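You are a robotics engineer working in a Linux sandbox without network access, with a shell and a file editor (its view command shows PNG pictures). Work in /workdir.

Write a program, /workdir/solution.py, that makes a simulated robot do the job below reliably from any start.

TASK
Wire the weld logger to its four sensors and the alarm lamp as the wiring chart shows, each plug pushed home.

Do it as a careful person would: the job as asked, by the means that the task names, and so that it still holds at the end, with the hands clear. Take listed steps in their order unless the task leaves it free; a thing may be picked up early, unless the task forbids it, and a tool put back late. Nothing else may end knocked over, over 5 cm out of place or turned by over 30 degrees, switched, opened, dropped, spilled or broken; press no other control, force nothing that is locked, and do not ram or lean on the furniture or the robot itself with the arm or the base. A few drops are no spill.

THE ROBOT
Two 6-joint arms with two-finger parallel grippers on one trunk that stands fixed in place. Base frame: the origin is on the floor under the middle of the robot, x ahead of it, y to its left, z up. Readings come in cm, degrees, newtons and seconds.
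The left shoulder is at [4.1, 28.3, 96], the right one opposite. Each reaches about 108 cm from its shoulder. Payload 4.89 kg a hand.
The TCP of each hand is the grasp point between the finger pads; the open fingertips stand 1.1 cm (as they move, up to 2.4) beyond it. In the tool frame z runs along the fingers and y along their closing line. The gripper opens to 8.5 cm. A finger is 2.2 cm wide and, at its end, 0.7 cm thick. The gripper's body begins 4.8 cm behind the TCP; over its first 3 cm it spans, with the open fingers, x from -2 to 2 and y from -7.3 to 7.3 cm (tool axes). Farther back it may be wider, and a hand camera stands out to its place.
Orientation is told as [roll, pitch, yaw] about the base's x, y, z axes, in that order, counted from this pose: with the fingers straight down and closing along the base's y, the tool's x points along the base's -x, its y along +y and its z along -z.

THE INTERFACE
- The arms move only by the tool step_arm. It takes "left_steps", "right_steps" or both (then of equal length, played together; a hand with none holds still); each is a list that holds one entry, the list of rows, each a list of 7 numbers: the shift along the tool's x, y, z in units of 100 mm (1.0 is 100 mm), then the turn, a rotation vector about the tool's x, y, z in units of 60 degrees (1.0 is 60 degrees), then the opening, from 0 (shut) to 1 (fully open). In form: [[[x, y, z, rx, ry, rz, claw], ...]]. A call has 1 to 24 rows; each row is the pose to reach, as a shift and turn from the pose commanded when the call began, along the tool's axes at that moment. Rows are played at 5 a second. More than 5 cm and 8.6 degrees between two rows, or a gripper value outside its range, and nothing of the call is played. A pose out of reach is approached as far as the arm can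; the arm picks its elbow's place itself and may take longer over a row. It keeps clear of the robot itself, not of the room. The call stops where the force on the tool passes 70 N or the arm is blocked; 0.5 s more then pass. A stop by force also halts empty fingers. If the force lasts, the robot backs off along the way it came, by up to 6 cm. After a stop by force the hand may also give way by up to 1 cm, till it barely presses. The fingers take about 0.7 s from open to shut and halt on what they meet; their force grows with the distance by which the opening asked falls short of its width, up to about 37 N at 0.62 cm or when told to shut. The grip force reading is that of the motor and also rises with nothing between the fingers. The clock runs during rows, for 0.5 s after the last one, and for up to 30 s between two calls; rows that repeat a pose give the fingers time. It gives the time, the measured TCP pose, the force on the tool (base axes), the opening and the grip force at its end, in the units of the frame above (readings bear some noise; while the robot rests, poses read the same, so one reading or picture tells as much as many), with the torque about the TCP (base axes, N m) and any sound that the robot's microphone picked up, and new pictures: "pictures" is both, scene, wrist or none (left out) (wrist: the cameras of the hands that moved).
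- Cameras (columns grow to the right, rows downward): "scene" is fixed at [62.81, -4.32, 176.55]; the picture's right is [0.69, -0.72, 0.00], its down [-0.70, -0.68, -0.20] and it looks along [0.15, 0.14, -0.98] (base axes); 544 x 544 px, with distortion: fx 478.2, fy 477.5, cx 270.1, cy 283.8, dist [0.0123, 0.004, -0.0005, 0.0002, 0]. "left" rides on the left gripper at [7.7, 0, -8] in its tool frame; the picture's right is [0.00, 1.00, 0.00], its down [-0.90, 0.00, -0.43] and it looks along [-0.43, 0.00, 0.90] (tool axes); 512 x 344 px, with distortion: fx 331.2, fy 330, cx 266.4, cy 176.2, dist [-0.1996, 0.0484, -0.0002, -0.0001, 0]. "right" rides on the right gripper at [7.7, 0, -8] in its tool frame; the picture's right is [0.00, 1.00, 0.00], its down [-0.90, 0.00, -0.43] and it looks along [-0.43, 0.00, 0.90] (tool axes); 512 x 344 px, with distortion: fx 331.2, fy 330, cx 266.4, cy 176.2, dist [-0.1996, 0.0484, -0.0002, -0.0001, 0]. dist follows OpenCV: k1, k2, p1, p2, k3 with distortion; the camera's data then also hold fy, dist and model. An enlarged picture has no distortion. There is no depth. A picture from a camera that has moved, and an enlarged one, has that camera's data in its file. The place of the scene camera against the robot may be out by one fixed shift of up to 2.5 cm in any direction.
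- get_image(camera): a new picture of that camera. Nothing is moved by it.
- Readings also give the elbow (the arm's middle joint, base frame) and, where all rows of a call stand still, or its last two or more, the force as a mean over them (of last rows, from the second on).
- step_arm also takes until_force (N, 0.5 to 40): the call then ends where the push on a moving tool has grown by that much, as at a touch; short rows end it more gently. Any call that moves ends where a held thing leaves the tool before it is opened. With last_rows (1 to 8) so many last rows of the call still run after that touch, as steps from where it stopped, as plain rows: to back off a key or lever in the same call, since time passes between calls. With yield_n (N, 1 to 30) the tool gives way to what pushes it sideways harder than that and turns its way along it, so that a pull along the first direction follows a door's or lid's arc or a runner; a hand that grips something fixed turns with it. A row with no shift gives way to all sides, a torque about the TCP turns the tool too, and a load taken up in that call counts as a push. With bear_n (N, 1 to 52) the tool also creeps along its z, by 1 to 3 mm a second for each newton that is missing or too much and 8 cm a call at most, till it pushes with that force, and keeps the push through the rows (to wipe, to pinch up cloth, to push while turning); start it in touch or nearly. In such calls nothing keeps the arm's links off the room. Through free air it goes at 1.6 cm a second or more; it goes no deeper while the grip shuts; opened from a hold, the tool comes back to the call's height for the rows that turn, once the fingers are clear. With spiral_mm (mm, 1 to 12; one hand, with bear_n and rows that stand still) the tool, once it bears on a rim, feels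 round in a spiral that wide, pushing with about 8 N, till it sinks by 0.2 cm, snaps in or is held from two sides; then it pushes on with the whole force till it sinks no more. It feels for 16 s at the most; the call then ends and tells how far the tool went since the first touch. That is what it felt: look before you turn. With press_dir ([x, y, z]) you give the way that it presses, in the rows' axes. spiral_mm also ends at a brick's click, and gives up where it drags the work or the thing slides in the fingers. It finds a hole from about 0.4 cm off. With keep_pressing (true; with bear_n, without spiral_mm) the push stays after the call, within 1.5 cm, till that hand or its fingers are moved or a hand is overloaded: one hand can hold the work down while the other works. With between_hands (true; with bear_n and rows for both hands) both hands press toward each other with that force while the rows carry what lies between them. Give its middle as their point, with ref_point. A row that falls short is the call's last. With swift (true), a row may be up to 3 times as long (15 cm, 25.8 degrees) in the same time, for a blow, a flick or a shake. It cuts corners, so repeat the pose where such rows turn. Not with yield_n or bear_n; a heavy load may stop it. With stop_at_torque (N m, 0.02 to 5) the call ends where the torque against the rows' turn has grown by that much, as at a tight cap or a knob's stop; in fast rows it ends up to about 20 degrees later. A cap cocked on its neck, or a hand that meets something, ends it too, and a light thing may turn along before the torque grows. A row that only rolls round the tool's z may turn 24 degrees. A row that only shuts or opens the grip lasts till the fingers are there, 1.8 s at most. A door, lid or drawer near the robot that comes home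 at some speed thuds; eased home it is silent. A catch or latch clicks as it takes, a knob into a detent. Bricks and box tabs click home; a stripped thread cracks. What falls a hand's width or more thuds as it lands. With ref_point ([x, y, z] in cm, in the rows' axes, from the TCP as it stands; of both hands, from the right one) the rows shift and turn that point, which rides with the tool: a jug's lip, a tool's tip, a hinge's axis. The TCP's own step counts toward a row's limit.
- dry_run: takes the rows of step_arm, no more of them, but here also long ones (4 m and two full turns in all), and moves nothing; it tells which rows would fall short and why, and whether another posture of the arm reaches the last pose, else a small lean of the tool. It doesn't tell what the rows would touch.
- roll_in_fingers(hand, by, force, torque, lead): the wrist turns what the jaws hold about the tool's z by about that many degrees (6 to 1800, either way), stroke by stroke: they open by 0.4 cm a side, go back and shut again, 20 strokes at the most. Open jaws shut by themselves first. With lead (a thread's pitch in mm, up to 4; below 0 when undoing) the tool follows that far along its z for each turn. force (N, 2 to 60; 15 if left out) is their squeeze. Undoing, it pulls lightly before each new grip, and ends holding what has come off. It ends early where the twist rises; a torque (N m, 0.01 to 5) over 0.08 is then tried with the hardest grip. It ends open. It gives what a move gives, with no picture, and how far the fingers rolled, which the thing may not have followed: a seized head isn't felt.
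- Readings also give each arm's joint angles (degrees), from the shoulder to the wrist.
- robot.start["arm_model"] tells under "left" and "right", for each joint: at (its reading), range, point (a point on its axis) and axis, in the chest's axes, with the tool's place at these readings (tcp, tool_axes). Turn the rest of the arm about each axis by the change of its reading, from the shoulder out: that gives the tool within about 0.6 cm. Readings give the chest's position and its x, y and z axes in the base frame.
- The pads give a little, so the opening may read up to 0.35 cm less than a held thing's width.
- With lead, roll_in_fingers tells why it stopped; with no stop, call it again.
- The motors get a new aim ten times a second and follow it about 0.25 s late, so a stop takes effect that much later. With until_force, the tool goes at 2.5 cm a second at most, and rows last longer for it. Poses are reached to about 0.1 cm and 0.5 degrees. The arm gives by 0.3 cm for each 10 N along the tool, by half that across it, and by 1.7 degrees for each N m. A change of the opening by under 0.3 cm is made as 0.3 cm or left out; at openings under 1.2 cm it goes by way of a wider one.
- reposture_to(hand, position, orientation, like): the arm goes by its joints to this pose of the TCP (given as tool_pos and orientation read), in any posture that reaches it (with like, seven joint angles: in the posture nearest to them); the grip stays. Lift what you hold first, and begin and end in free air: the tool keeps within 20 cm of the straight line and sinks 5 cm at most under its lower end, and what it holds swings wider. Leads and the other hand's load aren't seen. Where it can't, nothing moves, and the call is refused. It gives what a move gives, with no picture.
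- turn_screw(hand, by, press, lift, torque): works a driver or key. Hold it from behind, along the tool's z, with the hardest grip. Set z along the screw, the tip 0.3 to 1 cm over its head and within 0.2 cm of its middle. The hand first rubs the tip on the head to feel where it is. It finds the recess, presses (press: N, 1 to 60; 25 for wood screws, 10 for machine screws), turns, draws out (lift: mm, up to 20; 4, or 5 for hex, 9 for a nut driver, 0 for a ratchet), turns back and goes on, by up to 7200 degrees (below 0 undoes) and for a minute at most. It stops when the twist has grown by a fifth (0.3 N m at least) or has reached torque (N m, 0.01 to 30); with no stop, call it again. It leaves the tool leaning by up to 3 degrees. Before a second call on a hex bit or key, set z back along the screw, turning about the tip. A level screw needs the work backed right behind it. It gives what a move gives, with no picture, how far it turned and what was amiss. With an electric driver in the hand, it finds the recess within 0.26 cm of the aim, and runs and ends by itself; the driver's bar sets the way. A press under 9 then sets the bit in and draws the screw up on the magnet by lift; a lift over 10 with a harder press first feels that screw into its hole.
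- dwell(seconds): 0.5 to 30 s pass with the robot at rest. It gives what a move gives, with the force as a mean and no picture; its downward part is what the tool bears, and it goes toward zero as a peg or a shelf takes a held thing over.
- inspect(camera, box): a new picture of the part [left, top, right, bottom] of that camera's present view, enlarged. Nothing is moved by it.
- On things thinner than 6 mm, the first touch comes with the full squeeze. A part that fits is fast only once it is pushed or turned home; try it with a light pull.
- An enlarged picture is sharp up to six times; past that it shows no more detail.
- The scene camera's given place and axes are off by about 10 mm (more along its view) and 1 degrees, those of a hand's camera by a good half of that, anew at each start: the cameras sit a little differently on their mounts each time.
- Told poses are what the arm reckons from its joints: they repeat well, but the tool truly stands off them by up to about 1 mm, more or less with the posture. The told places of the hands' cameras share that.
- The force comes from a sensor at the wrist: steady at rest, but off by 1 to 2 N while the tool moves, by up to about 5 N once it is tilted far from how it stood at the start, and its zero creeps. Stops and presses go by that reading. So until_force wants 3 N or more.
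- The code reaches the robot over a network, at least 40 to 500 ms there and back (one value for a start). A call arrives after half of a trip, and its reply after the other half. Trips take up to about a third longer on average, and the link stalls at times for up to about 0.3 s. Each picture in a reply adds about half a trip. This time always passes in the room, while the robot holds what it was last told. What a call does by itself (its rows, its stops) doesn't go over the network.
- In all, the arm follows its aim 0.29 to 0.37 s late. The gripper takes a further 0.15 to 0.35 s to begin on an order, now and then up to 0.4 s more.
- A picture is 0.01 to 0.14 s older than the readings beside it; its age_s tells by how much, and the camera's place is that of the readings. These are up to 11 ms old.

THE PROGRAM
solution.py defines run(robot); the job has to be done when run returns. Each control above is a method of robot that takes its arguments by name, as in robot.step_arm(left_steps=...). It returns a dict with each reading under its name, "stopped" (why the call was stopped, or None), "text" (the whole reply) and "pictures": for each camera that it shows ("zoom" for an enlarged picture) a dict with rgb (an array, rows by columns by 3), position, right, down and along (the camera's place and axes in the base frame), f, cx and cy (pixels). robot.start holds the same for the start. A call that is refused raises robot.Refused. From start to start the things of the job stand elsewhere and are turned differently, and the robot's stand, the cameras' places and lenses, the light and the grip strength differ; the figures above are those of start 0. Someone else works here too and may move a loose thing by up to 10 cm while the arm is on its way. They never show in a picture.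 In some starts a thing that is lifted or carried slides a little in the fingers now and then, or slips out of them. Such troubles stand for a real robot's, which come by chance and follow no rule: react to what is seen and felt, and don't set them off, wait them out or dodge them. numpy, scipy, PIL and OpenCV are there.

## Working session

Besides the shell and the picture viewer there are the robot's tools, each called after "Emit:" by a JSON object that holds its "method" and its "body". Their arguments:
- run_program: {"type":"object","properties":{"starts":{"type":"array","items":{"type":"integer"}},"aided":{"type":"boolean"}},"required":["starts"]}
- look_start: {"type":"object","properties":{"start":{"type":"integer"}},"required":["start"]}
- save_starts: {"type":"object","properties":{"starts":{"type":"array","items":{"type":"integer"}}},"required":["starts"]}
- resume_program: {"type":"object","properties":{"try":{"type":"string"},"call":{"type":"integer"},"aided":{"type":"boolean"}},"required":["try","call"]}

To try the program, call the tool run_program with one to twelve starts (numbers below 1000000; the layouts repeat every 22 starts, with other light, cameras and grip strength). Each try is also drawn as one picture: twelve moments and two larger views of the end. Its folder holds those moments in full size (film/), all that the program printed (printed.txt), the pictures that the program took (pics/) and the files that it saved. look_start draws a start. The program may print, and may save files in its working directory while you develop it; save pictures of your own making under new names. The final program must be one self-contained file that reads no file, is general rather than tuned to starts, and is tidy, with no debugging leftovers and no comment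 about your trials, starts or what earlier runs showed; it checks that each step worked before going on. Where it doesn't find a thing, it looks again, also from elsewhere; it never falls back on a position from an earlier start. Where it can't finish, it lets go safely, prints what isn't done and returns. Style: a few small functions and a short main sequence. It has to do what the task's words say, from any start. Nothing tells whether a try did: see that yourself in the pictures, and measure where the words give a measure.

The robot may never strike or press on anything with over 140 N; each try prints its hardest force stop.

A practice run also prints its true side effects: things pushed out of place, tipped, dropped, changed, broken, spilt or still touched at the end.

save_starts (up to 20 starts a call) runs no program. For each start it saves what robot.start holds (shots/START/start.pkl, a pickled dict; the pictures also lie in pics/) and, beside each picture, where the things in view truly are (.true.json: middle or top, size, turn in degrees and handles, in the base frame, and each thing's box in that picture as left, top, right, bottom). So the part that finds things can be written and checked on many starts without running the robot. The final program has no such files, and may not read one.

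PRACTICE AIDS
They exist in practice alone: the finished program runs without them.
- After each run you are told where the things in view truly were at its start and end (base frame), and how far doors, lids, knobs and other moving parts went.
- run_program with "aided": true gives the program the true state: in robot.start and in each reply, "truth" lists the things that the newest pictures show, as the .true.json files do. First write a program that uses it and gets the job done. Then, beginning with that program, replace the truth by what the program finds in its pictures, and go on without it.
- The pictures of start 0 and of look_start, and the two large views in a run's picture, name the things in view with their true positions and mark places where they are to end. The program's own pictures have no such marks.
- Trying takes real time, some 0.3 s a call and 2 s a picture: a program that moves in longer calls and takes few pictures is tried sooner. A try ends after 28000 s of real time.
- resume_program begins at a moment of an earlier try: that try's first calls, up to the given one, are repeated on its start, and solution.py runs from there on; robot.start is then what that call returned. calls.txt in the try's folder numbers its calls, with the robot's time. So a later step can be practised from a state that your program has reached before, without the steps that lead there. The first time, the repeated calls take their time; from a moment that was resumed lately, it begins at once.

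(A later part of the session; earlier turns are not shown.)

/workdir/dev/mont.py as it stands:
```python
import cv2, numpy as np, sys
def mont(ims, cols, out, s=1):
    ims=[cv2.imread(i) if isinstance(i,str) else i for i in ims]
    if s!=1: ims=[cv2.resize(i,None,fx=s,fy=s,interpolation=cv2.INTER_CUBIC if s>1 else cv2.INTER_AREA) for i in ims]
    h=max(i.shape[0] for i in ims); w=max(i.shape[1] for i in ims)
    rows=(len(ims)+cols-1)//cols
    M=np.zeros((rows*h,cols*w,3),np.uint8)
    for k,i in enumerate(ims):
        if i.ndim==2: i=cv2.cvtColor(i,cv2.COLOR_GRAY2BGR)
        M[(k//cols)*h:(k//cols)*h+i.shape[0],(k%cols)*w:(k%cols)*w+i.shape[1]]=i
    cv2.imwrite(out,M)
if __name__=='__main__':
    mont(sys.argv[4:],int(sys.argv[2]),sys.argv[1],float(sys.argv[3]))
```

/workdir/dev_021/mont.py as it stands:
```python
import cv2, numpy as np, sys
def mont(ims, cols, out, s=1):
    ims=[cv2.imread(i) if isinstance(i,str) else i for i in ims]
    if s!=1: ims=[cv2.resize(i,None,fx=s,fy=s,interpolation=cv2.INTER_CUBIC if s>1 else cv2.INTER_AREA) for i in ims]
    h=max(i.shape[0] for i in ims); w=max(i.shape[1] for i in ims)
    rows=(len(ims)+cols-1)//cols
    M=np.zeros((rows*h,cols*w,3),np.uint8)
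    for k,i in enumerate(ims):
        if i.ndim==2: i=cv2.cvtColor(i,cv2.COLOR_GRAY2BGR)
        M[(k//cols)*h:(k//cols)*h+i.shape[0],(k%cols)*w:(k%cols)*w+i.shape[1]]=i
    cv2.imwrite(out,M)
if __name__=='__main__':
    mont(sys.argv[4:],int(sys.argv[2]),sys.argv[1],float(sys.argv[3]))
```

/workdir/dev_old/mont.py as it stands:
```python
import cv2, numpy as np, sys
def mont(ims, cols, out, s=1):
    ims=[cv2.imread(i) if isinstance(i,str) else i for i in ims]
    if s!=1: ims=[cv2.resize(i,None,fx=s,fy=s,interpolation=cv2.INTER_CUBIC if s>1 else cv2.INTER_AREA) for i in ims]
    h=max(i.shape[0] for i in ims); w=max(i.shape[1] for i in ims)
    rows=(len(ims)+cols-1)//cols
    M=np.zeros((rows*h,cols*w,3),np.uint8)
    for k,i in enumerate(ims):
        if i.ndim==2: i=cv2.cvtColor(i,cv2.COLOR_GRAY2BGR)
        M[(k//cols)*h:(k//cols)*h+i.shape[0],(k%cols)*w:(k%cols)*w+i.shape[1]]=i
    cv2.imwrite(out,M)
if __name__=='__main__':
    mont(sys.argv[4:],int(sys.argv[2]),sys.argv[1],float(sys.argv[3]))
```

```bash
cd /workdir/dev; cat p4_job.py
```

```text
# ---------------------------------------------------------------- looking

# Where the two hands look from: before the row, the left hand's and the right hand's way left.
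VIEWPOINTS = [(17, 21, -17), (13, 13, -25), (20, 40, -36), (13, 29, -9), (27, 21, -17)]


class Job:
    """What is known of the bench: the row, the plugs that are home, and the holds tried."""

    def __init__(self, robot):
        self.hands = left, right = Hand(robot, "left"), Hand(robot, "right")
        left.other, right.other = right, left
        self.row, self.home, self.tried, self.views = None, {}, [], []

    def open_sockets(self, colour):
        return [name for lead, *ends in CHART for name in ends if lead == colour and name not in self.home]

    def seated_plug(self, name):
        return Plug(self.home[name], self.row.socket(name) - NOSE * self.row.inward, self.row.inward, 1)

    def parked(self, hand):
        return (42.0, 48.0 * hand.sign, 104.0), np.zeros(3)

    def move_both(self, hand, stop, other_stop):
        """Bring both hands, open, to their stops; one that is in the other's way goes first."""
        hand.opening = hand.other.opening = FULL_OPENING
        for mover, goal, other_goal in ((hand.other, other_stop, stop), (hand, stop, other_stop)):
            if mover.sign * (mover.place[1] - other_goal[0][1]) < 22:
                mover.move(goal, settle=0)
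        hand.move(stop, settle=2, other_to=other_stop)

    def move_alone(self, hand, place, angles):
        self.move_both(hand, (place, angles), self.parked(hand.other))


def close_ups(job):
    """Pictures of the sockets from both hands, from several sides, as (side, picture) pairs."""
    for hand in job.hands:
        for before, left, z, yaw, tilt in ((9, 24, 85, 0, 22), (7, 24, 87, 40, 15), (6, 15, 86, 0, 3),
                                           (8, 12, 87, -40, 18), (10, 4, 85, 0, 28)):
            place = job.row.point(before, left * hand.sign + 2, z)
            job.move_alone(hand, place, (job.row.yaw + yaw * hand.sign, tilt, 0))
            yield hand.side, hand.view().picture


def find_row(job):
    """Find the sockets, and learn from them how each hand's camera truly sits."""
    pictures = []
    for x, y in ((72, 19), (76, 26), (68, 16)):
        job.move_both(job.hands[0], *(((x, y * hand.sign - 4, 90), (0, 22, 0)) for hand in job.hands))
        pictures += [(hand.side, hand.view().picture) for hand in job.hands]
        score, job.row = guess_row(pictures)
        if score < 0.35:
            continue
        pictures += close_ups(job)
        row, mounts = guess_row(pictures)[1], {hand.side: np.zeros(6) for hand in job.hands}
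        for reach in (2.4, 1.0, 0.3):
            row, mounts, agreeing = adjust(pictures, row, mounts, reach)
        if agreeing >= 1.2 * len(pictures):
            job.row = row
            for hand in job.hands:
                hand.mount = mounts[hand.side]
            return True
    return False


def loose_plugs(job, view):
    """The plugs in a view that lie on the bench and still have a socket to go to."""
    plugs = []
    for colour, _, _ in CHART:
        seated = [job.seated_plug(name).centre for name, lead in job.home.items() if lead == colour]
        least = 0.33 if seated or colour == "white" else 0.22
        for plug in find_plugs(view, colour, job.row, least) if len(seated) < 2 else ():
            sight = unit(plug.centre - view.origin)
            if all(np.linalg.norm(np.cross(centre - view.origin, sight)) > 1.5 for centre in seated):
                plugs.append(plug)
    return plugs


def bench_view(job, hand):
    """A view from above the bench; the first one tells what hue the bench has in this camera."""
    view = hand.view()
    if hand.bench_hue is None:
        spots = grid(np.arange(8, 26, 0.5), np.arange(-15, 15, 0.5) + 19 * hand.sign)
        points = job.row.point(spots[:, :1], spots[:, 1:], BENCH_Z)
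        hue = [np.median(view.sample(name, points)) for name in ("redness", "blueness")]
        view.bench_hue = hand.bench_hue = np.array(hue)
    return view


def survey(job, viewpoints):
    """Look over the bench with both hands: the loose plugs, each with the view that shows it best."""
    shown, job.views, angles = {}, [], (job.row.yaw, -4, 0)
    for before, *lefts in viewpoints:
        job.move_both(job.hands[0], *((job.row.point(before, aside, 103), angles) for aside in lefts))
        job.views += [bench_view(job, hand) for hand in job.hands]
        for view in job.views[-2:]:
            for plug in loose_plugs(job, view):
                aside = abs((plug.centre - view.origin) @ job.row.left)
                plug = plug._replace(score=plug.score - aside / 300)
                shown[plug.score] = plug, view
        plugs = []
        for colour, _, _ in CHART:
            own = distinct(plug for plug, _ in shown.values() if plug.colour == colour)
            plugs += own[:len(job.open_sockets(colour))]
        if sum(plug.score > 0.28 for plug in plugs) + len(job.home) == len(SOCKETS):
            break
    return [shown[plug.score] for plug in plugs]


def look_at_seats(job, tolerance):
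    """Strike off the plugs that have left their sockets; those that stand out or askew."""
    row, offsets = job.row, {}
    ways = np.array([-row.inward, row.left, UP])
    for hand, left, names in ((job.hands[0], 32, ("CURRENT", "VOLTAGE")), (job.hands[0], 12, ("GAS FLOW", "A")),
                              (job.hands[1], -2, "BCDE"), (job.hands[1], -22, ("WIRE SPEED", "ALARM"))):
        job.move_alone(hand, row.point(5, left, 89), (row.yaw, 8, 0))
        for name in filter(job.home.get, names):
            plug = job.seated_plug(name)
            view = hand.enlarged(plug.centre)
            seen = fit_outline(view, plug, ways, (0.6, 0.2, 0, 0), (25, 9, 1, 1))
            if seen.score < 0.3 or find_ring(view, row.socket(name), row.left, 0.3) is not None:
                del job.home[name]
            else:
                offsets[hand, name] = ways[:2] @ (seen.centre - plug.centre)
    usual_out, usual_aside = np.median(list(offsets.values()) or [(0, 0)], 0)
    return [seat for seat, (out, aside) in offsets.items()
            if max(out - usual_out, abs(aside - usual_aside)) > tolerance]


# ---------------------------------------------------------------- choosing

def socket_costs(job, plug, loose):
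    """A cost for each socket that the plug may go to.

    Its lead would hang over what lies before the socket, and drags its other end if it goes nose first."""
    row = job.row
    before, left, _ = row.local(np.reshape([other.centre for other in loose], (-1, 3)))
    costs, names = {}, job.open_sockets(plug.colour)
    for name in names:
        beneath = (1.2 * ramp(before, 16, 8) + 4 * ramp(before, 9, 6)) * ramp(abs(left - SOCKETS[name]), 11, 7)
        forward = ((row.socket(name) - plug.centre) @ row.left) * (plug.axis @ row.left)
        costs[name] = beneath.sum() + (len(names) - 1) * 4 * ramp(forward, -5, 10)
    return costs


def repeat_cost(job, hold):
    """Holds like those that have failed at this spot cost more."""
    total = 0
    for old in (old for old in job.tried if old.plug.colour == hold.plug.colour):
        gap, moved = np.linalg.norm([old.place - hold.place, old.plug.centre - hold.plug.centre], axis=1)
        total += (1 + (old.widths == hold.widths) + 2 * (gap < 0.4)) * (moved < 1.2)
        total += 3 * ramp(gap, 7, 2) * (old.widths == hold.widths == ON_LEAD and moved < 4)
    return total


def cheapest(job, holds):
    holds = [hold._replace(cost=hold.cost + repeat_cost(job, hold)) for hold in holds if hold.cost < np.inf]
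    return min(holds, key=lambda hold: hold.cost, default=None)


def obstacles(job, loose):
    """The spines of the loose plugs, of those that are home, and of their leads' first stretch."""
    seated = [job.seated_plug(name) for name in job.home]
    leads = [plug._replace(centre=plug.centre - 3 * plug.axis) for plug in seated]
    return np.reshape([plug_spine(plug) for plug in loose + seated + leads], (-1, 3))


def lead_cover(job, colour, before):
    """The points of a line along the bench that this lead covers."""
    points = job.row.point(before, np.arange(-60, 70, 0.2)[:, None], LEAD_Z)
    return points[np.max([view.sample("soft " + colour, points) for view in job.views], 0) > 0.6]


def overhang(job, plug):
    """From 0 to 1, how far a lead that is plugged in nowhere has gone over the bench's edge."""
    at_edge = lead_cover(job, plug.colour, BENCH_DEPTH - 0.8)
    on_bench = np.linalg.norm(at_edge - plug.centre, axis=1).min(initial=LEAD_LENGTH)
    return ramp(on_bench, 28, 12) * (len(job.open_sockets(plug.colour)) == 2)


def plug_holds(job, hands, plug, view, loose):
    """All ways to take the plug itself."""
    loose = [other for other in loose if axis_gap(other, plug) > 1.0]
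    others, sockets = obstacles(job, loose), socket_costs(job, plug, loose)
    sockets = {name: cost - min(sockets.values()) for name, cost in sockets.items()}
    doubt, slip = 6 * ramp(plug.score, 0.35, 0.15), 5 * overhang(job, plug)
    return [hold._replace(cost=hold.cost + doubt + slip * (hold.widths == ON_ENDS)) for hand in hands
            for hold in (*side_holds(hand, view, job.row, plug, others, sockets),
                         *end_holds(hand, view, job.row, plug, others))]


def holds_along(job, plug, course, loose):
    others = obstacles(job, loose)
    return [hold for hand in job.hands for hold in lead_holds(hand, job.views, job.row, plug, course, others)]


def lost_end(job, name):
    """Follow the lead from a socket to where it ends or hangs over the edge: the course from there back."""
    row, colour = job.row, job.home[name]
    tail = row.socket(name) + (TAIL - NOSE) * row.inward
    eye = min((view.origin for view in job.views), key=lambda eye: abs((eye - tail) @ row.left))
    start = eye + (tail - eye) * (eye[2] - LEAD_Z) / (eye[2] - SOCKET_Z)
    course = follow_lead(job.views, row, colour, start, -row.inward, LEAD_LENGTH + 8)
    if row.local(course[-1])[0] > BENCH_DEPTH - 1.5:
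        for point in lead_cover(job, colour, BENCH_DEPTH - 1):
            if np.linalg.norm(course - point, axis=1).min() > 1.2:
                back = follow_lead(job.views, row, colour, point, row.inward, 40, course)
                return (back if len(back) > 8 else course)[::-1]
    return course[::-1]


def lead_of(job, plug):
    """The course of a plug's lead from its tail; it is surest followed from the end that is home."""
    course = np.zeros((0, 3))
    for name in (name for name, colour in job.home.items() if colour == plug.colour):
        course = lost_end(job, name)
        gaps = np.linalg.norm(course[:24] - plug.centre, axis=1)
        if gaps.min() < 1.5:
            return course[gaps.argmin() + 5:]
    tail = plug.centre + TAIL * plug.axis
    return follow_lead(job.views, job.row, plug.colour, tail, -plug.axis, 42, passed=course[-50:])


def best_hold(job, plug, view, loose):
    """The cheapest way to move this plug on, or None."""
    holds = plug_holds(job, job.hands, plug, view, loose)
    if not (best := cheapest(job, holds)) or best.cost > 2.8:
        best = cheapest(job, holds + holds_along(job, plug, lead_of(job, plug), loose))
    return best


def hold_on_lost(job, name, loose):
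    """The cheapest way to get at the unseen plug whose lead comes from this socket, or None."""
    row, course = job.row, lost_end(job, name)
    if len(course) < 12:
        return None
    plug = Plug(job.home[name], course[0] + 0.45 * UP, unit(course[0] - course[4]), 0)
    if row.local(course[0])[0] < BENCH_DEPTH - 1.5:
        return cheapest(job, holds_along(job, plug, course[6:], loose + [plug]))
    hand = min(job.hands, key=lambda hand: abs(course[0, 1] - 25 * hand.sign))
    depth = max(LEAD_LENGTH - len(course) / 2 - 13, 5)
    place = row.point(BENCH_DEPTH + 1.5, row.local(course[0] + 2 * plug.axis)[1], BENCH_Z - depth)
    return cheapest(job, (Hold(4 + abs(out), hand, plug, place - out * row.inward, np.array([row.yaw, 36, 0]),
                               FULL_OPENING, ON_LEAD) for out in (0, 1.8, -1.8)))


def risk(job, plug):
    """How much can go wrong while a plug waits: it may get shut in, or its lead go over the edge."""
    before = job.row.local(plug.centre)[0]
    total = 5 * ramp(before, 8, 4) + ramp(before, 20, 0) * 4 + 3 * ramp(before, 17, 26) + 9 * overhang(job, plug)
    if len(job.open_sockets(plug.colour)) == 2:
        total += 1.7 * sum(len(lead_cover(job, plug.colour, BENCH_DEPTH - gap)) > 0 for gap in (0.8, 2.3, 4, 6))
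    return total


def choose(job, sightings):
    """The hold to try next: cheap ones, and those on plugs at risk, go first."""
    def urgency(hold):
        hung_over = min(socket_costs(job, hold.plug, loose).values()) if hold.target else 0
        return hold.cost + hung_over - risk(job, hold.plug)

    loose = [plug for plug, _ in sightings]
    holds = [best_hold(job, plug, view, loose) for plug, view in sightings]
    holds += [hold_on_lost(job, name, loose) for name, colour in job.home.items()
              if job.open_sockets(colour) and all(plug.colour != colour for plug in loose)]
    return min(filter(None, holds), key=urgency, default=None)


def view_from_above(job, hold, point):
    for tilt in (0, 10, 20):
        angles = np.array([hold.angles[0], tilt, hold.angles[2] / 2])
        place = point - tool_axes(angles) @ (2, 0, 16)
        if hold.hand.reach_to_spare(place, angles) > 0:
            break
    job.move_alone(hold.hand, place, angles)
    return hold.hand.view()


def look_at_plug(job, hold, loose):
    """Look at the plug from just above, and plan the hold anew from that picture."""
    plug, view = hold.plug, view_from_above(job, hold, hold.plug.centre)
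    seen = loose_plugs(job, view)
    near = [p for p in seen if p.colour == plug.colour and np.linalg.norm(p.centre - plug.centre) < 3]
    if not near:
        return None
    plug = min(near, key=lambda p: np.linalg.norm(p.centre - plug.centre) - 2 * p.score)
    others = [p for p in seen if p.score > 0.5 and view.sees(p.centre, 20)]
    others += [p for p in loose if all(axis_gap(p, q) > 1.0 for q in others + [hold.plug])]
    return cheapest(job, plug_holds(job, [hold.hand], plug, view, others))


def look_at_lead(job, hold, loose):
    """Look at the lead from just above, and plan the hold anew from that picture."""
    view, k = view_from_above(job, hold, hold.lead[-1]), max(len(hold.lead) - 8, 0)
    way = unit(hold.lead[k + 2] - hold.lead[k])
    course = np.vstack([hold.lead[:k], follow_lead([view], job.row, hold.plug.colour, hold.lead[k], way, 9)])
    return cheapest(job, lead_holds(hold.hand, [view], job.row, hold.plug, course, obstacles(job, loose), k + 2))


def drawn_along(hold, shifts):
    """How far the plug goes for each shift of the hand: a long lead only pulls."""
    if hold.lead is None:
        return shifts
    length, gaps = len(hold.lead) / 2 - TAIL, (hold.place + shifts - hold.plug.centre) * (1, 1, 0)
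    pulled = unit(gaps) * (np.linalg.norm(gaps, axis=1, keepdims=True) - length).clip(0)
    return shifts + (pulled - shifts) * ramp(length, 5, 10)


def free_spot(job, hold):
    """The hand's shift that brings the plug to a near spot with room all round."""
    row, plug = job.row, hold.plug
    spots = grid(np.arange(7.5, BENCH_DEPTH - 2, 0.7), np.arange(-24, 24.1, 0.7) + row.local(hold.place)[1])
    shifts = row.point(spots[:, :1], spots[:, 1:], hold.place[2]) - hold.place
    moves = drawn_along(hold, shifts)
    before, left, _ = row.local(plug.centre + moves)
    cost = 0.12 * np.linalg.norm(shifts, axis=1) + (abs(before - 14) - 4).clip(0) ** 2 / 6
    for weight, along, across in ((8, (-2.8, 3), (-1, 1)), (10, (-1.8, 1.2), (-2.2, 2.2)), (3, (-4, 4), (-3, 3))):
        points = patch(plug, along, across) + moves[:, None]
        clutter = np.max([view.sample("clutter", points) for view in job.views], 0)
        cost += weight * np.where(row.local(points)[0] > 0.4, clutter, 0.3).mean(1)
    for name, colour in job.home.items():
        cost += 3 * ramp(before, 13, 8) * ramp(abs(left - SOCKETS[name]), 7, 3)
        if colour == plug.colour:
            slack = LEAD_LENGTH - 5 - (0 if hold.lead is None else len(hold.lead) / 2)
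            cost += 2 * (np.linalg.norm(spots - (4.7, SOCKETS[name]), axis=1) - slack).clip(0)
    sockets = dict.fromkeys(job.open_sockets(plug.colour), 0)
    takers = [hand for hand in job.hands if best_socket(hand, row, sockets, TILT)[1]]
    for k in cost.argsort():
        above, angles = plug.centre + moves[k] + 6 * UP, (yaw_of(plug.axis), TILT, 0)
        if (hold.hand.reach_to_spare(hold.place + shifts[k] + 4 * UP, hold.angles) > 0
                and any(hand.reach_to_spare(above, angles) > 1.5 for hand in takers)):
            return shifts[k]
    return np.zeros(3)


# ---------------------------------------------------------------- handling

def has_plug(hand):
    return hand.width > 0.7


def has_anything(hand):
    return hand.width > ON_LEAD[0]


def let_go(hand, back=np.zeros(3)):
    hand.grip(hand.width + 1)
    hand.shift(3 * UP + 0.15 * back, (91 - hand.place[2]) * UP + back, step=2.2, settle=0)


def take(hold):
    """Come down on the plug and grip it: the hold as it came to be, or None.

    A grip with the mere fingertips will move a plug, but not push it home."""
    hand, fingers = hold.hand, tool_axes(hold.angles)[:, 2]
    way = unit(fingers - hold.plug.axis * (fingers @ hold.plug.axis))
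    hand.opening = hold.opening
    hand.move((hold.place - 10 * way, hold.angles), (hold.place - 6 * way, hold.angles), step=2.5)
    if hand.move((hold.place - 1.6 * way, hold.angles), step=0.7, settle=2, until_force=4.5):
        hand.move((hold.place, hold.angles), step=0.2, until_force=3.5)
    if (short := (hold.place - hand.place) @ way) < 0.7:
        hand.grip(3.45 if hold.widths == ON_ENDS else 0)
        if hold.widths[0] < hand.width < hold.widths[1]:
            return hold._replace(place=hand.place, target=hold.target if short < 0.4 else None)
        hand.grip(hold.opening)
    hand.shift(-4 * way, -14 * way, step=2, settle=0)
    return None


def carry(job, hand, place, angles, height):
    """Take a plug over the leads and clear of the devices; False if it snags or slips out."""
    def clear_of_row(point):
        return np.r_[(point - job.row.inward * max(8 - job.row.local(point)[0], 0))[:2], BENCH_Z + height]

    stops = (clear_of_row(hand.place), hand.angles), (clear_of_row(place), angles), (place, angles)
    return hand.move(*stops, step=3, settle=2, until_force=4.5) and has_anything(hand)


def lay_down(job, hold, shift):
    """Put the held plug down as it lay, by `shift` from where it was taken."""
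    hand, place = hold.hand, hold.place + shift
    if has_anything(hand):
        carry(job, hand, place + 1.5 * UP, hold.angles, max(6.5, hand.place[2] - BENCH_Z))
    if has_anything(hand):
        hand.shift((place[2] - hand.place[2]) * UP, step=0.3, until_force=3.5)
    let_go(hand)


def fish(job, hold):
    """Take a lead that hangs over the edge low down, and lay its plug on the bench."""
    hand, row = hold.hand, job.row
    outside = hold.place - 5 * row.inward
    above = np.r_[outside[:2], BENCH_Z + 20]
    job.move_alone(hand, above, hold.angles)
    if hand.move((outside, hold.angles), (hold.place, hold.angles), step=1, until_force=6):
        hand.grip(0)
    if not ON_LEAD[0] < hand.width < ON_BARREL[1]:
        hand.grip(FULL_OPENING)
    angles = np.array([row.yaw - 90 * hand.sign, TILT, 0])
    hand.move((np.r_[outside[:2], hand.place[2]], hold.angles), (above, hold.angles), (above, angles), step=3)
    if hand.width < ON_BARREL[1]:
        plug = hold.plug._replace(centre=hold.plug.centre + 7 * row.inward, axis=-row.inward)
        hold = hold._replace(plug=plug, place=plug.centre - 12 * plug.axis + 4 * UP, angles=angles)
        lay_down(job, hold, free_spot(job, hold))


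def seen_in_hand(hand, guess, face):
    """The plug as it truly lies in the fingers; a tip that rests on the face tells its distance."""
    view = hand.enlarged(guess.centre)
    sight, across = unit(guess.centre - view.origin), hand.axes[:, 1]
    directions = np.array([np.cross(sight, across), sight, across])
    seen = fit_outline(view, guess, directions, (1.6, 1.5, 0.15, 24), (33, 11, 3, 13))
    gap = (face - seen.centre - TIP * seen.axis) @ guess.axis
    return seen._replace(centre=seen.centre + sight * gap / (sight @ guess.axis) * (abs(gap) < 0.4))


def push_home(hand, row, place, angles):
    """Push the held plug straight in, firmly; True if it snaps home."""
    snaps = hand.heard.count("snap")
    hand.move((place + 1.5 * row.inward, angles), step=0.16, settle=0, until_force=22)
    return hand.heard.count("snap") > snaps and has_plug(hand)


def plug_in(job, hold, held):
    """Bring the plug, held just before its socket, home; after a miss, see how it lies and aim anew."""
    hand, row, socket = hold.hand, job.row, job.row.socket(hold.target)
    tilt, missed = hold.angles[1], False
    for _ in range(4):
        guess = hold.plug._replace(centre=hand.place + hand.axes @ held, axis=row.inward)
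        seen = seen_in_hand(hand, guess, socket)
        off = seen.centre + TIP * seen.axis - guess.centre - TIP * guess.axis
        rise = np.degrees(np.arcsin(seen.axis[2]))
        if missed or abs(off[2]) > 0.25 or abs(rise) > 4 or np.linalg.norm(off) > 0.7:
            held, tilt = held + (seen.centre - guess.centre) @ hand.axes * (1, 0, 1), tilt - rise
        place, angles = seat_pose(row, hold.target, held, np.clip(tilt, -2, 35))
        if seen.score < 0.45 or not has_plug(hand) or not -8 < tilt < 40:
            return False
        hand.move((place - 1.7 * row.inward, angles), step=0.4, settle=2)
        if push_home(hand, row, place, angles):
            return True
        missed = True
    return False


def wire(job, hold):
    """Take the held plug to its socket and plug it in, or else lay it down again."""
    hand, row = hold.hand, job.row
    held = (hold.plug.centre - hold.place) @ tool_axes(hold.angles) * (1, 0, 1)
    place, angles = seat_pose(row, hold.target, held, hold.angles[1])
    if not carry(job, hand, place - 2.6 * row.inward, angles, 9.5):
        lay_down(job, hold, 0)
    elif plug_in(job, hold, held):
        job.home[hold.target] = hold.plug.colour
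        let_go(hand, -4 * row.inward)
    else:
        lay_down(job, hold, free_spot(job, hold))


def press_again(job, hand, name):
    """Grip a plug that is in its socket, and push it right home."""
    plug, row = job.seated_plug(name), job.row
    place, angles = seat_pose(row, name, np.array([-0.2, 0, 1.9]), TILT)
    job.move_alone(hand, place + 12 * UP, angles)
    if take(Hold(0, hand, plug, place - 0.3 * row.inward, angles, 2.7, ON_BARREL)):
        push_home(hand, row, place, angles)
        let_go(hand, -4 * row.inward)


def advance(job):
    """Find a loose plug and plug it in, or else move it to where it can be taken well."""
    for viewpoints in (VIEWPOINTS[:2], VIEWPOINTS[2:]):
        sightings = survey(job, viewpoints)
        if rough := choose(job, sightings):
            break
    else:
        return False
    if rough.place[2] < BENCH_Z:
        job.tried.append(rough)
        fish(job, rough)
        return True
    look = look_at_plug if rough.lead is None else look_at_lead
    hold = look(job, rough, [plug for plug, _ in sightings])
    worse = hold and hold.cost > rough.cost + 2.5 and not repeat_cost(job, hold)
    job.tried.append(rough if worse else hold or rough)
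    if hold and not worse and (hold := take(hold)):
        if hold.target:
            wire(job, hold)
        else:
            lay_down(job, hold, free_spot(job, hold))
    return True


def plug_in_loose(job):
    """Go on while plugs are loose; after a pop, see which one was pulled out."""
    while len(job.home) < len(SOCKETS) and len(job.tried) < 60:
        pops = job.hands[0].heard.count("pop")
        if not advance(job):
            return
        if job.hands[0].heard.count("pop") > pops:
            look_at_seats(job, np.inf)


def wire_all(job):
    """Plug in what is loose and press home what stands out; the sockets where a plug still does.

    Leads drag on each other as they are laid, so after the first round every plug is pressed."""
    standing_out = []
    for tolerance in (-np.inf, 0.1, 0.14, 0.14):
        for hand, name in standing_out:
            press_again(job, hand, name)
        plug_in_loose(job)
        plugged_in = len(job.home)
        standing_out = look_at_seats(job, tolerance)
        if len(job.home) == plugged_in and not standing_out:
            break
    return [name for _, name in standing_out]


def run(robot):
    job = Job(robot)
    doubtful = wire_all(job) if find_row(job) else []
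    job.move_alone(job.hands[0], *job.parked(job.hands[0]))
    for name in SOCKETS:
        if name not in job.home or name in doubtful:
            print("Not done: no plug is seen to be home in", name)
```

```bash
cd /workdir/dev; cat t_lat.py; echo ------; cat t_first.py; echo -----; cat dbg.py; echo ----; cat wrap.txt; echo; cat sum.py; cat rec.py; cat ed.py; cat res.sh; ls ../runs | tail -30
```

```text
import sys,glob,re; sys.path.insert(0,'/workdir/dev')
from rec import *
from solution import *
rows=[]
for f in sorted(sum((glob.glob(f'/workdir/runs/{p}*/log.txt') for p in sys.argv[1:]),[])):
    run=f.split('/')[3]; L=open(f).read().splitlines(); R=Rec(run)
    if run=='025_start100': continue
    for i,l in enumerate(L):
        m=re.search(r'\[(\d+) t\d+\] take: Hold\(side (\w) (\w+) .* s(\S+) z(\S+) -> (.*) c',l)
        if not m or m[6]=='None': continue
        j=next((k for k in range(i+1,len(L)) if 'survey:' in L[k] or 'look_at_seats' in L[k] or 'plug_in:' in L[k]),len(L)); T=L[i+1:j]
        k=[n for n,x in enumerate(T) if 'outline tip' in x]
        if not k: continue
        q=re.search(r'outline tip \[\s*(\S+)\s+(\S+)\s+([^\s\]]+)\s*\] rise (\S+) sc (\S+)',T[k[0]]); v=[float(x) for x in q.groups()]
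        nxt=T[k[0]+1] if k[0]+1<len(T) else ''
        res='snap' if 'snap' in nxt else 'miss' if 'plug_in' in nxt else 'none'
        e=next(e for e in R.d['rec'] if e['call']=='inspect' and e['n']>int(m[1])); view=R.view(e['n']); s=R.row.socket(m[6])
        ring=find_ring(view,s,R.row.left,.45)
        d=(np.nan,np.nan) if ring is None else ((ring-s)@R.row.left,(ring-s)[2])
        rows.append((run,e['n'],m[2],v[1],*d,res))
pickle.dump(rows,open('/tmp/lat.pkl','wb'))
A=np.array([r[3:6] for r in rows]); ok=np.array([r[6]=='snap' for r in rows])
print(len(A),'ring found',np.isfinite(A[:,1]).mean(),'std',np.nanstd(A,0),'mean',np.nanmean(A,0))
D=abs(A[:,0]-A[:,1])
for lo,hi in ((0,.05),(.05,.1),(.1,.15),(.15,.2),(.2,.25),(.25,1)): s=(D>=lo)&(D<hi); print(lo,hi,s.sum(),(~ok[s]).sum())
import collections
G=collections.defaultdict(list)
for r in rows: G[r[0][4:]+r[2]].append(r[3:6])
for g,v in G.items():
    v=np.array(v); m=np.nanmedian(v,0)
    if abs(m[0]-m[1])>.11 or abs(m[2])>.15: print(g,m.round(2),np.nanstd(v,0).round(2),len(v))
------
import sys,glob,pickle,re,numpy as np
rows=[]
for f in sorted(sum((glob.glob(f'/workdir/runs/{p}*/log.txt') for p in sys.argv[1:]),[])):
    run=f.split('/')[3]; L=open(f).read().splitlines()
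    for i,l in enumerate(L):
        m=re.search(r'\[(\d+) t\d+\] take: Hold\(side (\w) (\w+) .* s(\S+) z(\S+) -> (.*) c',l)
        if not m or m[6]=='None': continue
        j=next((k for k in range(i+1,len(L)) if 'survey:' in L[k] or 'look_at_seats' in L[k] or 'plug_in:' in L[k]),len(L)); T=L[i+1:j]
        k=[n for n,x in enumerate(T) if 'outline tip' in x]
        if not k: continue
        q=re.search(r'outline tip \[\s*(\S+)\s+(\S+)\s+([^\s\]]+)\s*\] rise (\S+) sc (\S+)',T[k[0]]); v=[float(x) for x in q.groups()]
        nxt=T[k[0]+1] if k[0]+1<len(T) else ''
        res='snap' if 'snap' in nxt else 'miss' if 'plug_in' in nxt else 'none'
        corr=abs(v[2])>.25 or abs(v[3])>4 or np.linalg.norm(v[:3])>.7
        rows.append((float(m[4]),v,res,corr,m[3],run,int(m[1])))
for lo,hi in ((-9,-1.4),(-1.4,-1),(-1,-.5),(-.5,9)):
    B=[r for r in rows if lo<=r[0]<hi]; print('s',lo,hi,len(B),'score pct',np.percentile([r[1][4] for r in B],[1,10,50]).round(2),'uncorr miss',sum(r[2]!='snap' and not r[3] for r in B),'/',sum(not r[3] for r in B),'corr miss',sum(r[2]!='snap' and r[3] for r in B),'/',sum(r[3] for r in B))
for r in rows:
    if r[2]!='snap' or (r[3] and (r[1][4]<.63 or abs(r[1][2])>.4 or abs(r[1][3])>10)): print(r[0],r[1],r[2],'CORR'*int(r[3]),r[4],r[5],r[6]+2)
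-----


# ---- development only
import pickle, time, sys
np.set_printoptions(precision=2, suppress=True, linewidth=200)
SNAP = False; T = [0]; REC = []; CUR = ['']; NC = [0]; LINES = []
def _say(*a):
    LINES.append(' '.join(str(x) for x in a))
def _fmt(x):
    if isinstance(x, Hold): return f"Hold({'end' if x.widths[0]>3 else 'side' if x.widths[0]>1 else 'fish' if x.lead is None else 'lead%d' % (len(x.lead)/2)} {x.hand.side[0]} {x.plug.colour} {x.plug.centre[:2].round(1)} sc{x.plug.score:.2f} ang{x.angles.round(0)} w{x.opening:.1f} s{(x.place-x.plug.centre)@x.plug.axis:.1f} z{x.place[2]:.2f} -> {x.target} c{x.cost:.1f})"
    if isinstance(x, Plug): return f"{x.colour[0]}({x.centre[0]:.1f},{x.centre[1]:.1f},{x.centre[2]:.1f},{yaw_of(x.axis):.0f},{x.score:.2f})"
    if isinstance(x, (View, Hand)): return ''
    if isinstance(x, (list, tuple)): return ' '.join(_fmt(y) for y in x)
    if isinstance(x, float): return '%.2f' % x
    return str(x)
def _wrap(name):
    if name not in globals(): return
    f = globals()[name]
    def g(*a, **k):
        old = CUR[0]; CUR[0] = name; t = time.process_time()
        r = f(*a, **k); CUR[0] = old
        _say(f"[{NC[0]} t{T[0]:.0f}] {name}: {_fmt(r)}" + (f" cpu{time.process_time()-t:.0f}" if time.process_time()-t > 3 else ''))
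        if name == 'take' and r is None: _say('   width', [e['r'].get(a[0].hand.side+'_width') for e in REC[-4:]], 'z', [e['r'].get(a[0].hand.side+'_tool_pos',[0,0,0])[2] for e in REC[-4:]])
        if name == 'look_at_seats': _say(list(a[0].home))
        if name == 'find_row': _say(a[0].row.pose, [h.mount for h in a[0].hands])
        if name in ('take', 'plug_in') and SNAP: a[-1].hand.view()
        return r
    globals()[name] = g
for _n in WRAP: _wrap(_n)
class _Spy:
    def __init__(s, robot): s._r = robot; s.start = robot.start; s.Refused = robot.Refused
    def __getattr__(s, n):
        f = getattr(s._r, n)
        def g(**k):
            NC[0] += 1
            r = f(**k)
            T[0] = r.get('t', T[0])
            heard = [l for l in r['text'].splitlines() if 'heard' in l]
            side = 'left' if 'left_steps' in k else 'right'
            if r.get('stopped') or heard: _say(f"   [{NC[0]}] {CUR[0]} {n} stop={str(r.get('stopped'))[11:75]} {heard} p={r.get(side+'_tool_pos')} f={r.get(side+'_force')} w={r.get(side+'_width')}")
            REC.append(dict(n=NC[0], fn=CUR[0], call=n, side=k.get('camera', side), opts={a: b for a, b in k.items() if 'steps' not in a}, r=r))
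            return r
        return g
_run = run; JOBS = []
_init = Job.__init__
def _i(s, robot): _init(s, robot); JOBS.append(s)
Job.__init__ = _i
def run(robot):
    try: _run(_Spy(robot))
    finally:
        j = JOBS[0]
        open('log.txt', 'w').write('\n'.join(LINES) + '\n')
        pickle.dump(dict(rec=REC, start=robot.start, row=j.row.pose if j.row else None, mounts={h.side: h.mount for h in j.hands}, hues={h.side: h.bench_hue for h in j.hands}), open('rec.pkl', 'wb'))
        print('home', len(j.home), 'calls', NC[0])

_fit = fit_outline
def fit_outline(*a):
    r = _fit(*a); g = a[1]
    _say('   outline tip', r.centre + TIP * r.axis - g.centre - TIP * g.axis, 'rise %.1f sc %.2f' % (np.degrees(np.arcsin(r.axis[2])), r.score))
    return r
----
find_row survey choose look_at_plug look_at_lead fish take carry free_spot lay_down is_fast plug_in look_at_seats press_again
import sys,re
args=[a for a in sys.argv[1:] if a[0]!='-']; full='-f' in sys.argv
for run in args:
    print('=====',run)
    L=open(f'/workdir/runs/{run}/log.txt').read().splitlines(); out=[]; seats=[]; last=''
    for i,l in enumerate(L):
        n=re.match(r'\s*\[(\d+)',l); n=n[1] if n else ''
        if 'survey:' in l:
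            ps=re.findall(r'(\w)\(([-\d.]+),([-\d.]+),[\d.]+,([-\d]+),([\d.]+)\)',l)
            if full: out.append(f'\n[{n}] '+' '.join(f'{c}{float(x):.0f},{float(y):.0f}'+(f'?{s[1:]}' if float(s)<.3 else '') for c,x,y,a,s in ps))
            continue
        m=re.search(r'(choose|look_at_plug|look_at_lead): Hold\((\w+) (\w) (\w+) \[\s*(\S+)\s+([^\s\]]+)\s*\] sc(\S+) ang\[\s*(\S+)\s+(\S+)\s+([^\s\]]+)\s*\] w(\S+) s(\S+) z\S+ -> (.*) c(\S+)\)',l)
        if m:
            t=f"{m[2]} {m[3]} {m[4][0]}{float(m[5]):.0f},{float(m[6]):.0f}"+(f" ln{m[10]}" if m[2]=='side' and float(m[10]) else '')+(f" s{m[12]}" if m[2]=='side' and abs(float(m[12])+.7)>.3 else '')+(f" >{m[13][:4]}" if m[13]!='None' else '')+f" c{m[14]}"+(f" sc{m[7]}" if float(m[7])<.6 else '')
            if m[1]=='choose': last=t
            if m[1]!='choose' or m[2]=='fish': out.append(f'\n{n} {t}')
            continue
        if re.search(r'look_at_(plug|lead): None',l): out.append(f'\n{n} {last} NOTSEEN'); continue
        m=re.search(r'outline tip \[\s*(\S+)\s+(\S+)\s+([^\s\]]+)\s*\] rise (\S+) sc (\S+)',l)
        if m:
            if float(m[3])==0 and float(m[4])==0: seats.append(f'{float(m[1]):.2f}/{float(m[2]):.2f}/{m[5][1:]}')
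            elif abs(float(m[3]))>.25 or abs(float(m[4]))>4 or float(m[5])<.55: out.append(f' fit({float(m[1]):.1f},{float(m[3]):.1f},r{float(m[4]):.0f},{m[5][1:]})')
            continue
        if 'look_at_seats' in l: out.append(f'\n{n} SEATS '+' '.join(seats)+' OUT:'+l.split(':')[1]); seats=[]; continue
        if 'stop=' in l:
            fn=l.split()[1]; 
            if 'heard' in l and 'snap' not in l: out.append(f' [{n} {fn} '+re.search(r"heard: ([^']*)",l)[1]+']')
            if 'snap' in l: out.append(' snap'+('' if fn in('plug_in','press_again') else f'[{n} {fn}]'))
            elif 'left the tool' in l: out.append(f' [{n} {fn} LOST]')
            elif 'stop= ' not in l and fn not in ('take','lay_down','is_fast'): out.append(f' [{n} {fn} '+('F' if 'force on' in l else l.split('stop=')[1][:40])+']')
            continue
        if 'take: None' in l: out.append(' MISS'+re.sub(r' z .*','',L[i+1]).replace('   width ','')); continue
        if 'free_spot' in l: out.append(' to'+re.sub(r'\s+',' ',l.split(':')[1])[:-5]); continue
        if 'is_fast' in l: out.append(' fast:'+l.split(': ')[1][0]); continue
        if 'plug_in: False' in l: out.append(' NOTIN'); continue
        if 'press_again:' in l: out.append(' pressed')
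    print(''.join(out))
import sys,pickle,cv2,numpy as np
sys.path.insert(0,'/workdir'); sys.path.insert(0,'/workdir/dev')
from mont import mont
import solution as S
class Rec:
    def __init__(s,run):
        s.d=d=pickle.load(open(f'/workdir/runs/{run}/rec.pkl','rb')); s.row=S.Row(*d['row']); s.by={e['n']:e for e in d['rec']}
    def view(s,n):
        e=s.by[n]; (c,p),=e['r']['pictures'].items(); side=e['side']
        return S.View(p,s.d['mounts'][side],s.d['hues'][side])
    def job(s,home=()):
        j=S.Job(type('R',(),dict(start=s.d['start']))); j.row=s.row
        for h in j.hands: h.mount=s.d['mounts'][h.side]; h.bench_hue=s.d['hues'][h.side]
        j.home={n:c for c,*e in S.CHART for n in e if n in home}
        return j
def draw(view,*sets):
    im=view.picture['rgb'][...,::-1].copy()
    for k,pts in enumerate(sets):
        for q in view.project(np.reshape(pts,(-1,3))): cv2.circle(im,tuple(map(int,np.round(q))),1,[(255,0,255),(0,255,255),(255,255,0),(0,0,0),(0,128,255)][k%5],-1)
    return im
def sub(p,*pairs):
    p='/workdir/dev/'+p; s=open(p).read()
    for a,b in pairs:
        assert s.count(a)==1,(p,a,s.count(a))
        s=s.replace(a,b)
    open(p,'w').write(s)
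# usage: res.sh RUN "home names comma separated" "python statements"
cd /workdir; sh dev/build.sh; cat dev/resume.py >> solution.py
cat >> solution.py <<F
def _run(robot):
    job = restore(robot, '$1', '$2'.split(','))
    $3
F
python3 -c "import solution"
025_start109
025_start110
025_start111
026_start43
027_start100
027_start112
027_start113
027_start114
027_start115
027_start116
027_start117
027_start118
027_start119
027_start120
027_start121
027_start122
028_start123
028_start124
028_start125
028_start126
028_start127
028_start128
028_start129
028_start130
028_start131
028_start132
028_start133
028_start136
029_start132
030_start132
```

```bash
cd /workdir; python3 dev/t_first.py 025 027 028 2>&1 | head -80; cat dev/t_zoom.py; nproc
```

```text
s -9 -1.4 16 score pct [0.5  0.56 0.62] uncorr miss 1 / 8 corr miss 6 / 8
s -1.4 -1 19 score pct [0.57 0.6  0.66] uncorr miss 1 / 16 corr miss 1 / 3
s -1 -0.5 270 score pct [0.61 0.65 0.7 ] uncorr miss 2 / 251 corr miss 1 / 19
s -0.5 9 56 score pct [0.58 0.63 0.68] uncorr miss 2 / 48 corr miss 2 / 8
-1.8 [-0.13, 0.01, 0.56, 5.0, 0.69] snap CORR green 025_start101 247
-0.4 [0.18, -0.23, 0.0, -0.1, 0.64] miss  white 025_start106 34
-0.6 [0.18, -0.23, -0.04, 0.4, 0.66] miss  yellow 025_start106 102
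-0.7 [-0.21, -0.23, 0.09, 3.8, 0.67] miss  green 025_start106 183
-1.1 [0.29, -0.02, -0.01, -8.4, 0.61] snap CORR blue 025_start108 140
-0.1 [-0.23, 0.01, 1.6, 18.9, 0.65] miss CORR blue 025_start109 270
-0.6 [0.19, -0.03, -0.19, -6.8, 0.61] snap CORR blue 025_start109 302
-1.7 [0.31, 0.0, 0.91, 11.4, 0.57] miss CORR white 025_start110 138
-0.6 [0.26, 0.08, -0.26, -8.5, 0.61] snap CORR blue 025_start110 179
-0.7 [0.83, -0.01, 0.06, -1.4, 0.69] miss CORR white 027_start115 109
-1.5 [0.05, 0.05, 0.0, 0.0, 0.67] miss  blue 027_start115 254
-0.2 [-0.15, 0.07, 0.52, 4.7, 0.76] snap CORR red 027_start117 271
-0.7 [0.2, -0.0, 0.56, 9.6, 0.65] snap CORR blue 027_start118 250
-0.1 [-0.36, 0.08, 0.06, -6.4, 0.59] snap CORR white 027_start120 96
0.1 [0.19, 0.17, 0.22, 2.8, 0.71] miss  blue 027_start120 218
-1.2 [0.38, -0.03, 0.35, 7.2, 0.62] snap CORR blue 027_start121 269
-0.7 [-0.06, 0.05, -0.22, -10.6, 0.66] snap CORR green 028_start123 267
-0.7 [0.32, -0.0, -0.18, -5.2, 0.62] snap CORR green 028_start126 243
-1.8 [0.09, -0.0, 0.39, 3.2, 0.62] snap CORR green 028_start126 258
-1.8 [0.08, 0.13, -0.03, -4.1, 0.56] miss CORR blue 028_start131 201
-1.8 [1.06, 0.1, -0.43, 5.0, 0.56] miss CORR white 028_start132 138
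-0.1 [0.33, 0.09, 0.04, -7.0, 0.73] miss CORR red 028_start132 211
-1.1 [0.31, 0.06, 0.02, 1.9, 0.57] miss  green 028_start132 235
-1.6 [-0.32, 0.04, 2.44, 19.8, 0.65] none CORR blue 028_start132 492
-1.6 [0.78, -0.04, -0.4, 0.9, 0.56] miss CORR white 028_start133 47
-1.2 [0.2, 0.01, 1.22, 21.7, 0.57] none CORR red 028_start133 241
-1.8 [1.53, 0.05, 0.25, 23.9, 0.49] none CORR green 028_start136 185
-0.8 [-0.05, 0.1, -0.1, -4.4, 0.6] snap CORR green 028_start136 203
import sys,pickle,cv2,numpy as np
sys.path.insert(0,'/workdir/dev')
from mont import mont
ims=[]
for a in sys.argv[1:]:
    run,n=a.split(':'); d=pickle.load(open(f'/workdir/runs/{run}/rec.pkl','rb'))
    e=[e for e in d['rec'] if e['call']=='inspect' and e['n']>=int(n)][0]
    im=cv2.resize(e['r']['pictures']['zoom']['rgb'][...,::-1],(384,288),interpolation=cv2.INTER_AREA); cv2.putText(im,a[4:],(4,14),0,.5,(0,0,255),1); ims.append(im)
print(mont.__code__.co_varnames)
while len(ims)%4: ims.append(ims[0]*0)
cv2.imwrite('/workdir/v/a.png',np.vstack([np.hstack(ims[k:k+4]) for k in range(0,len(ims),4)]))
2
```

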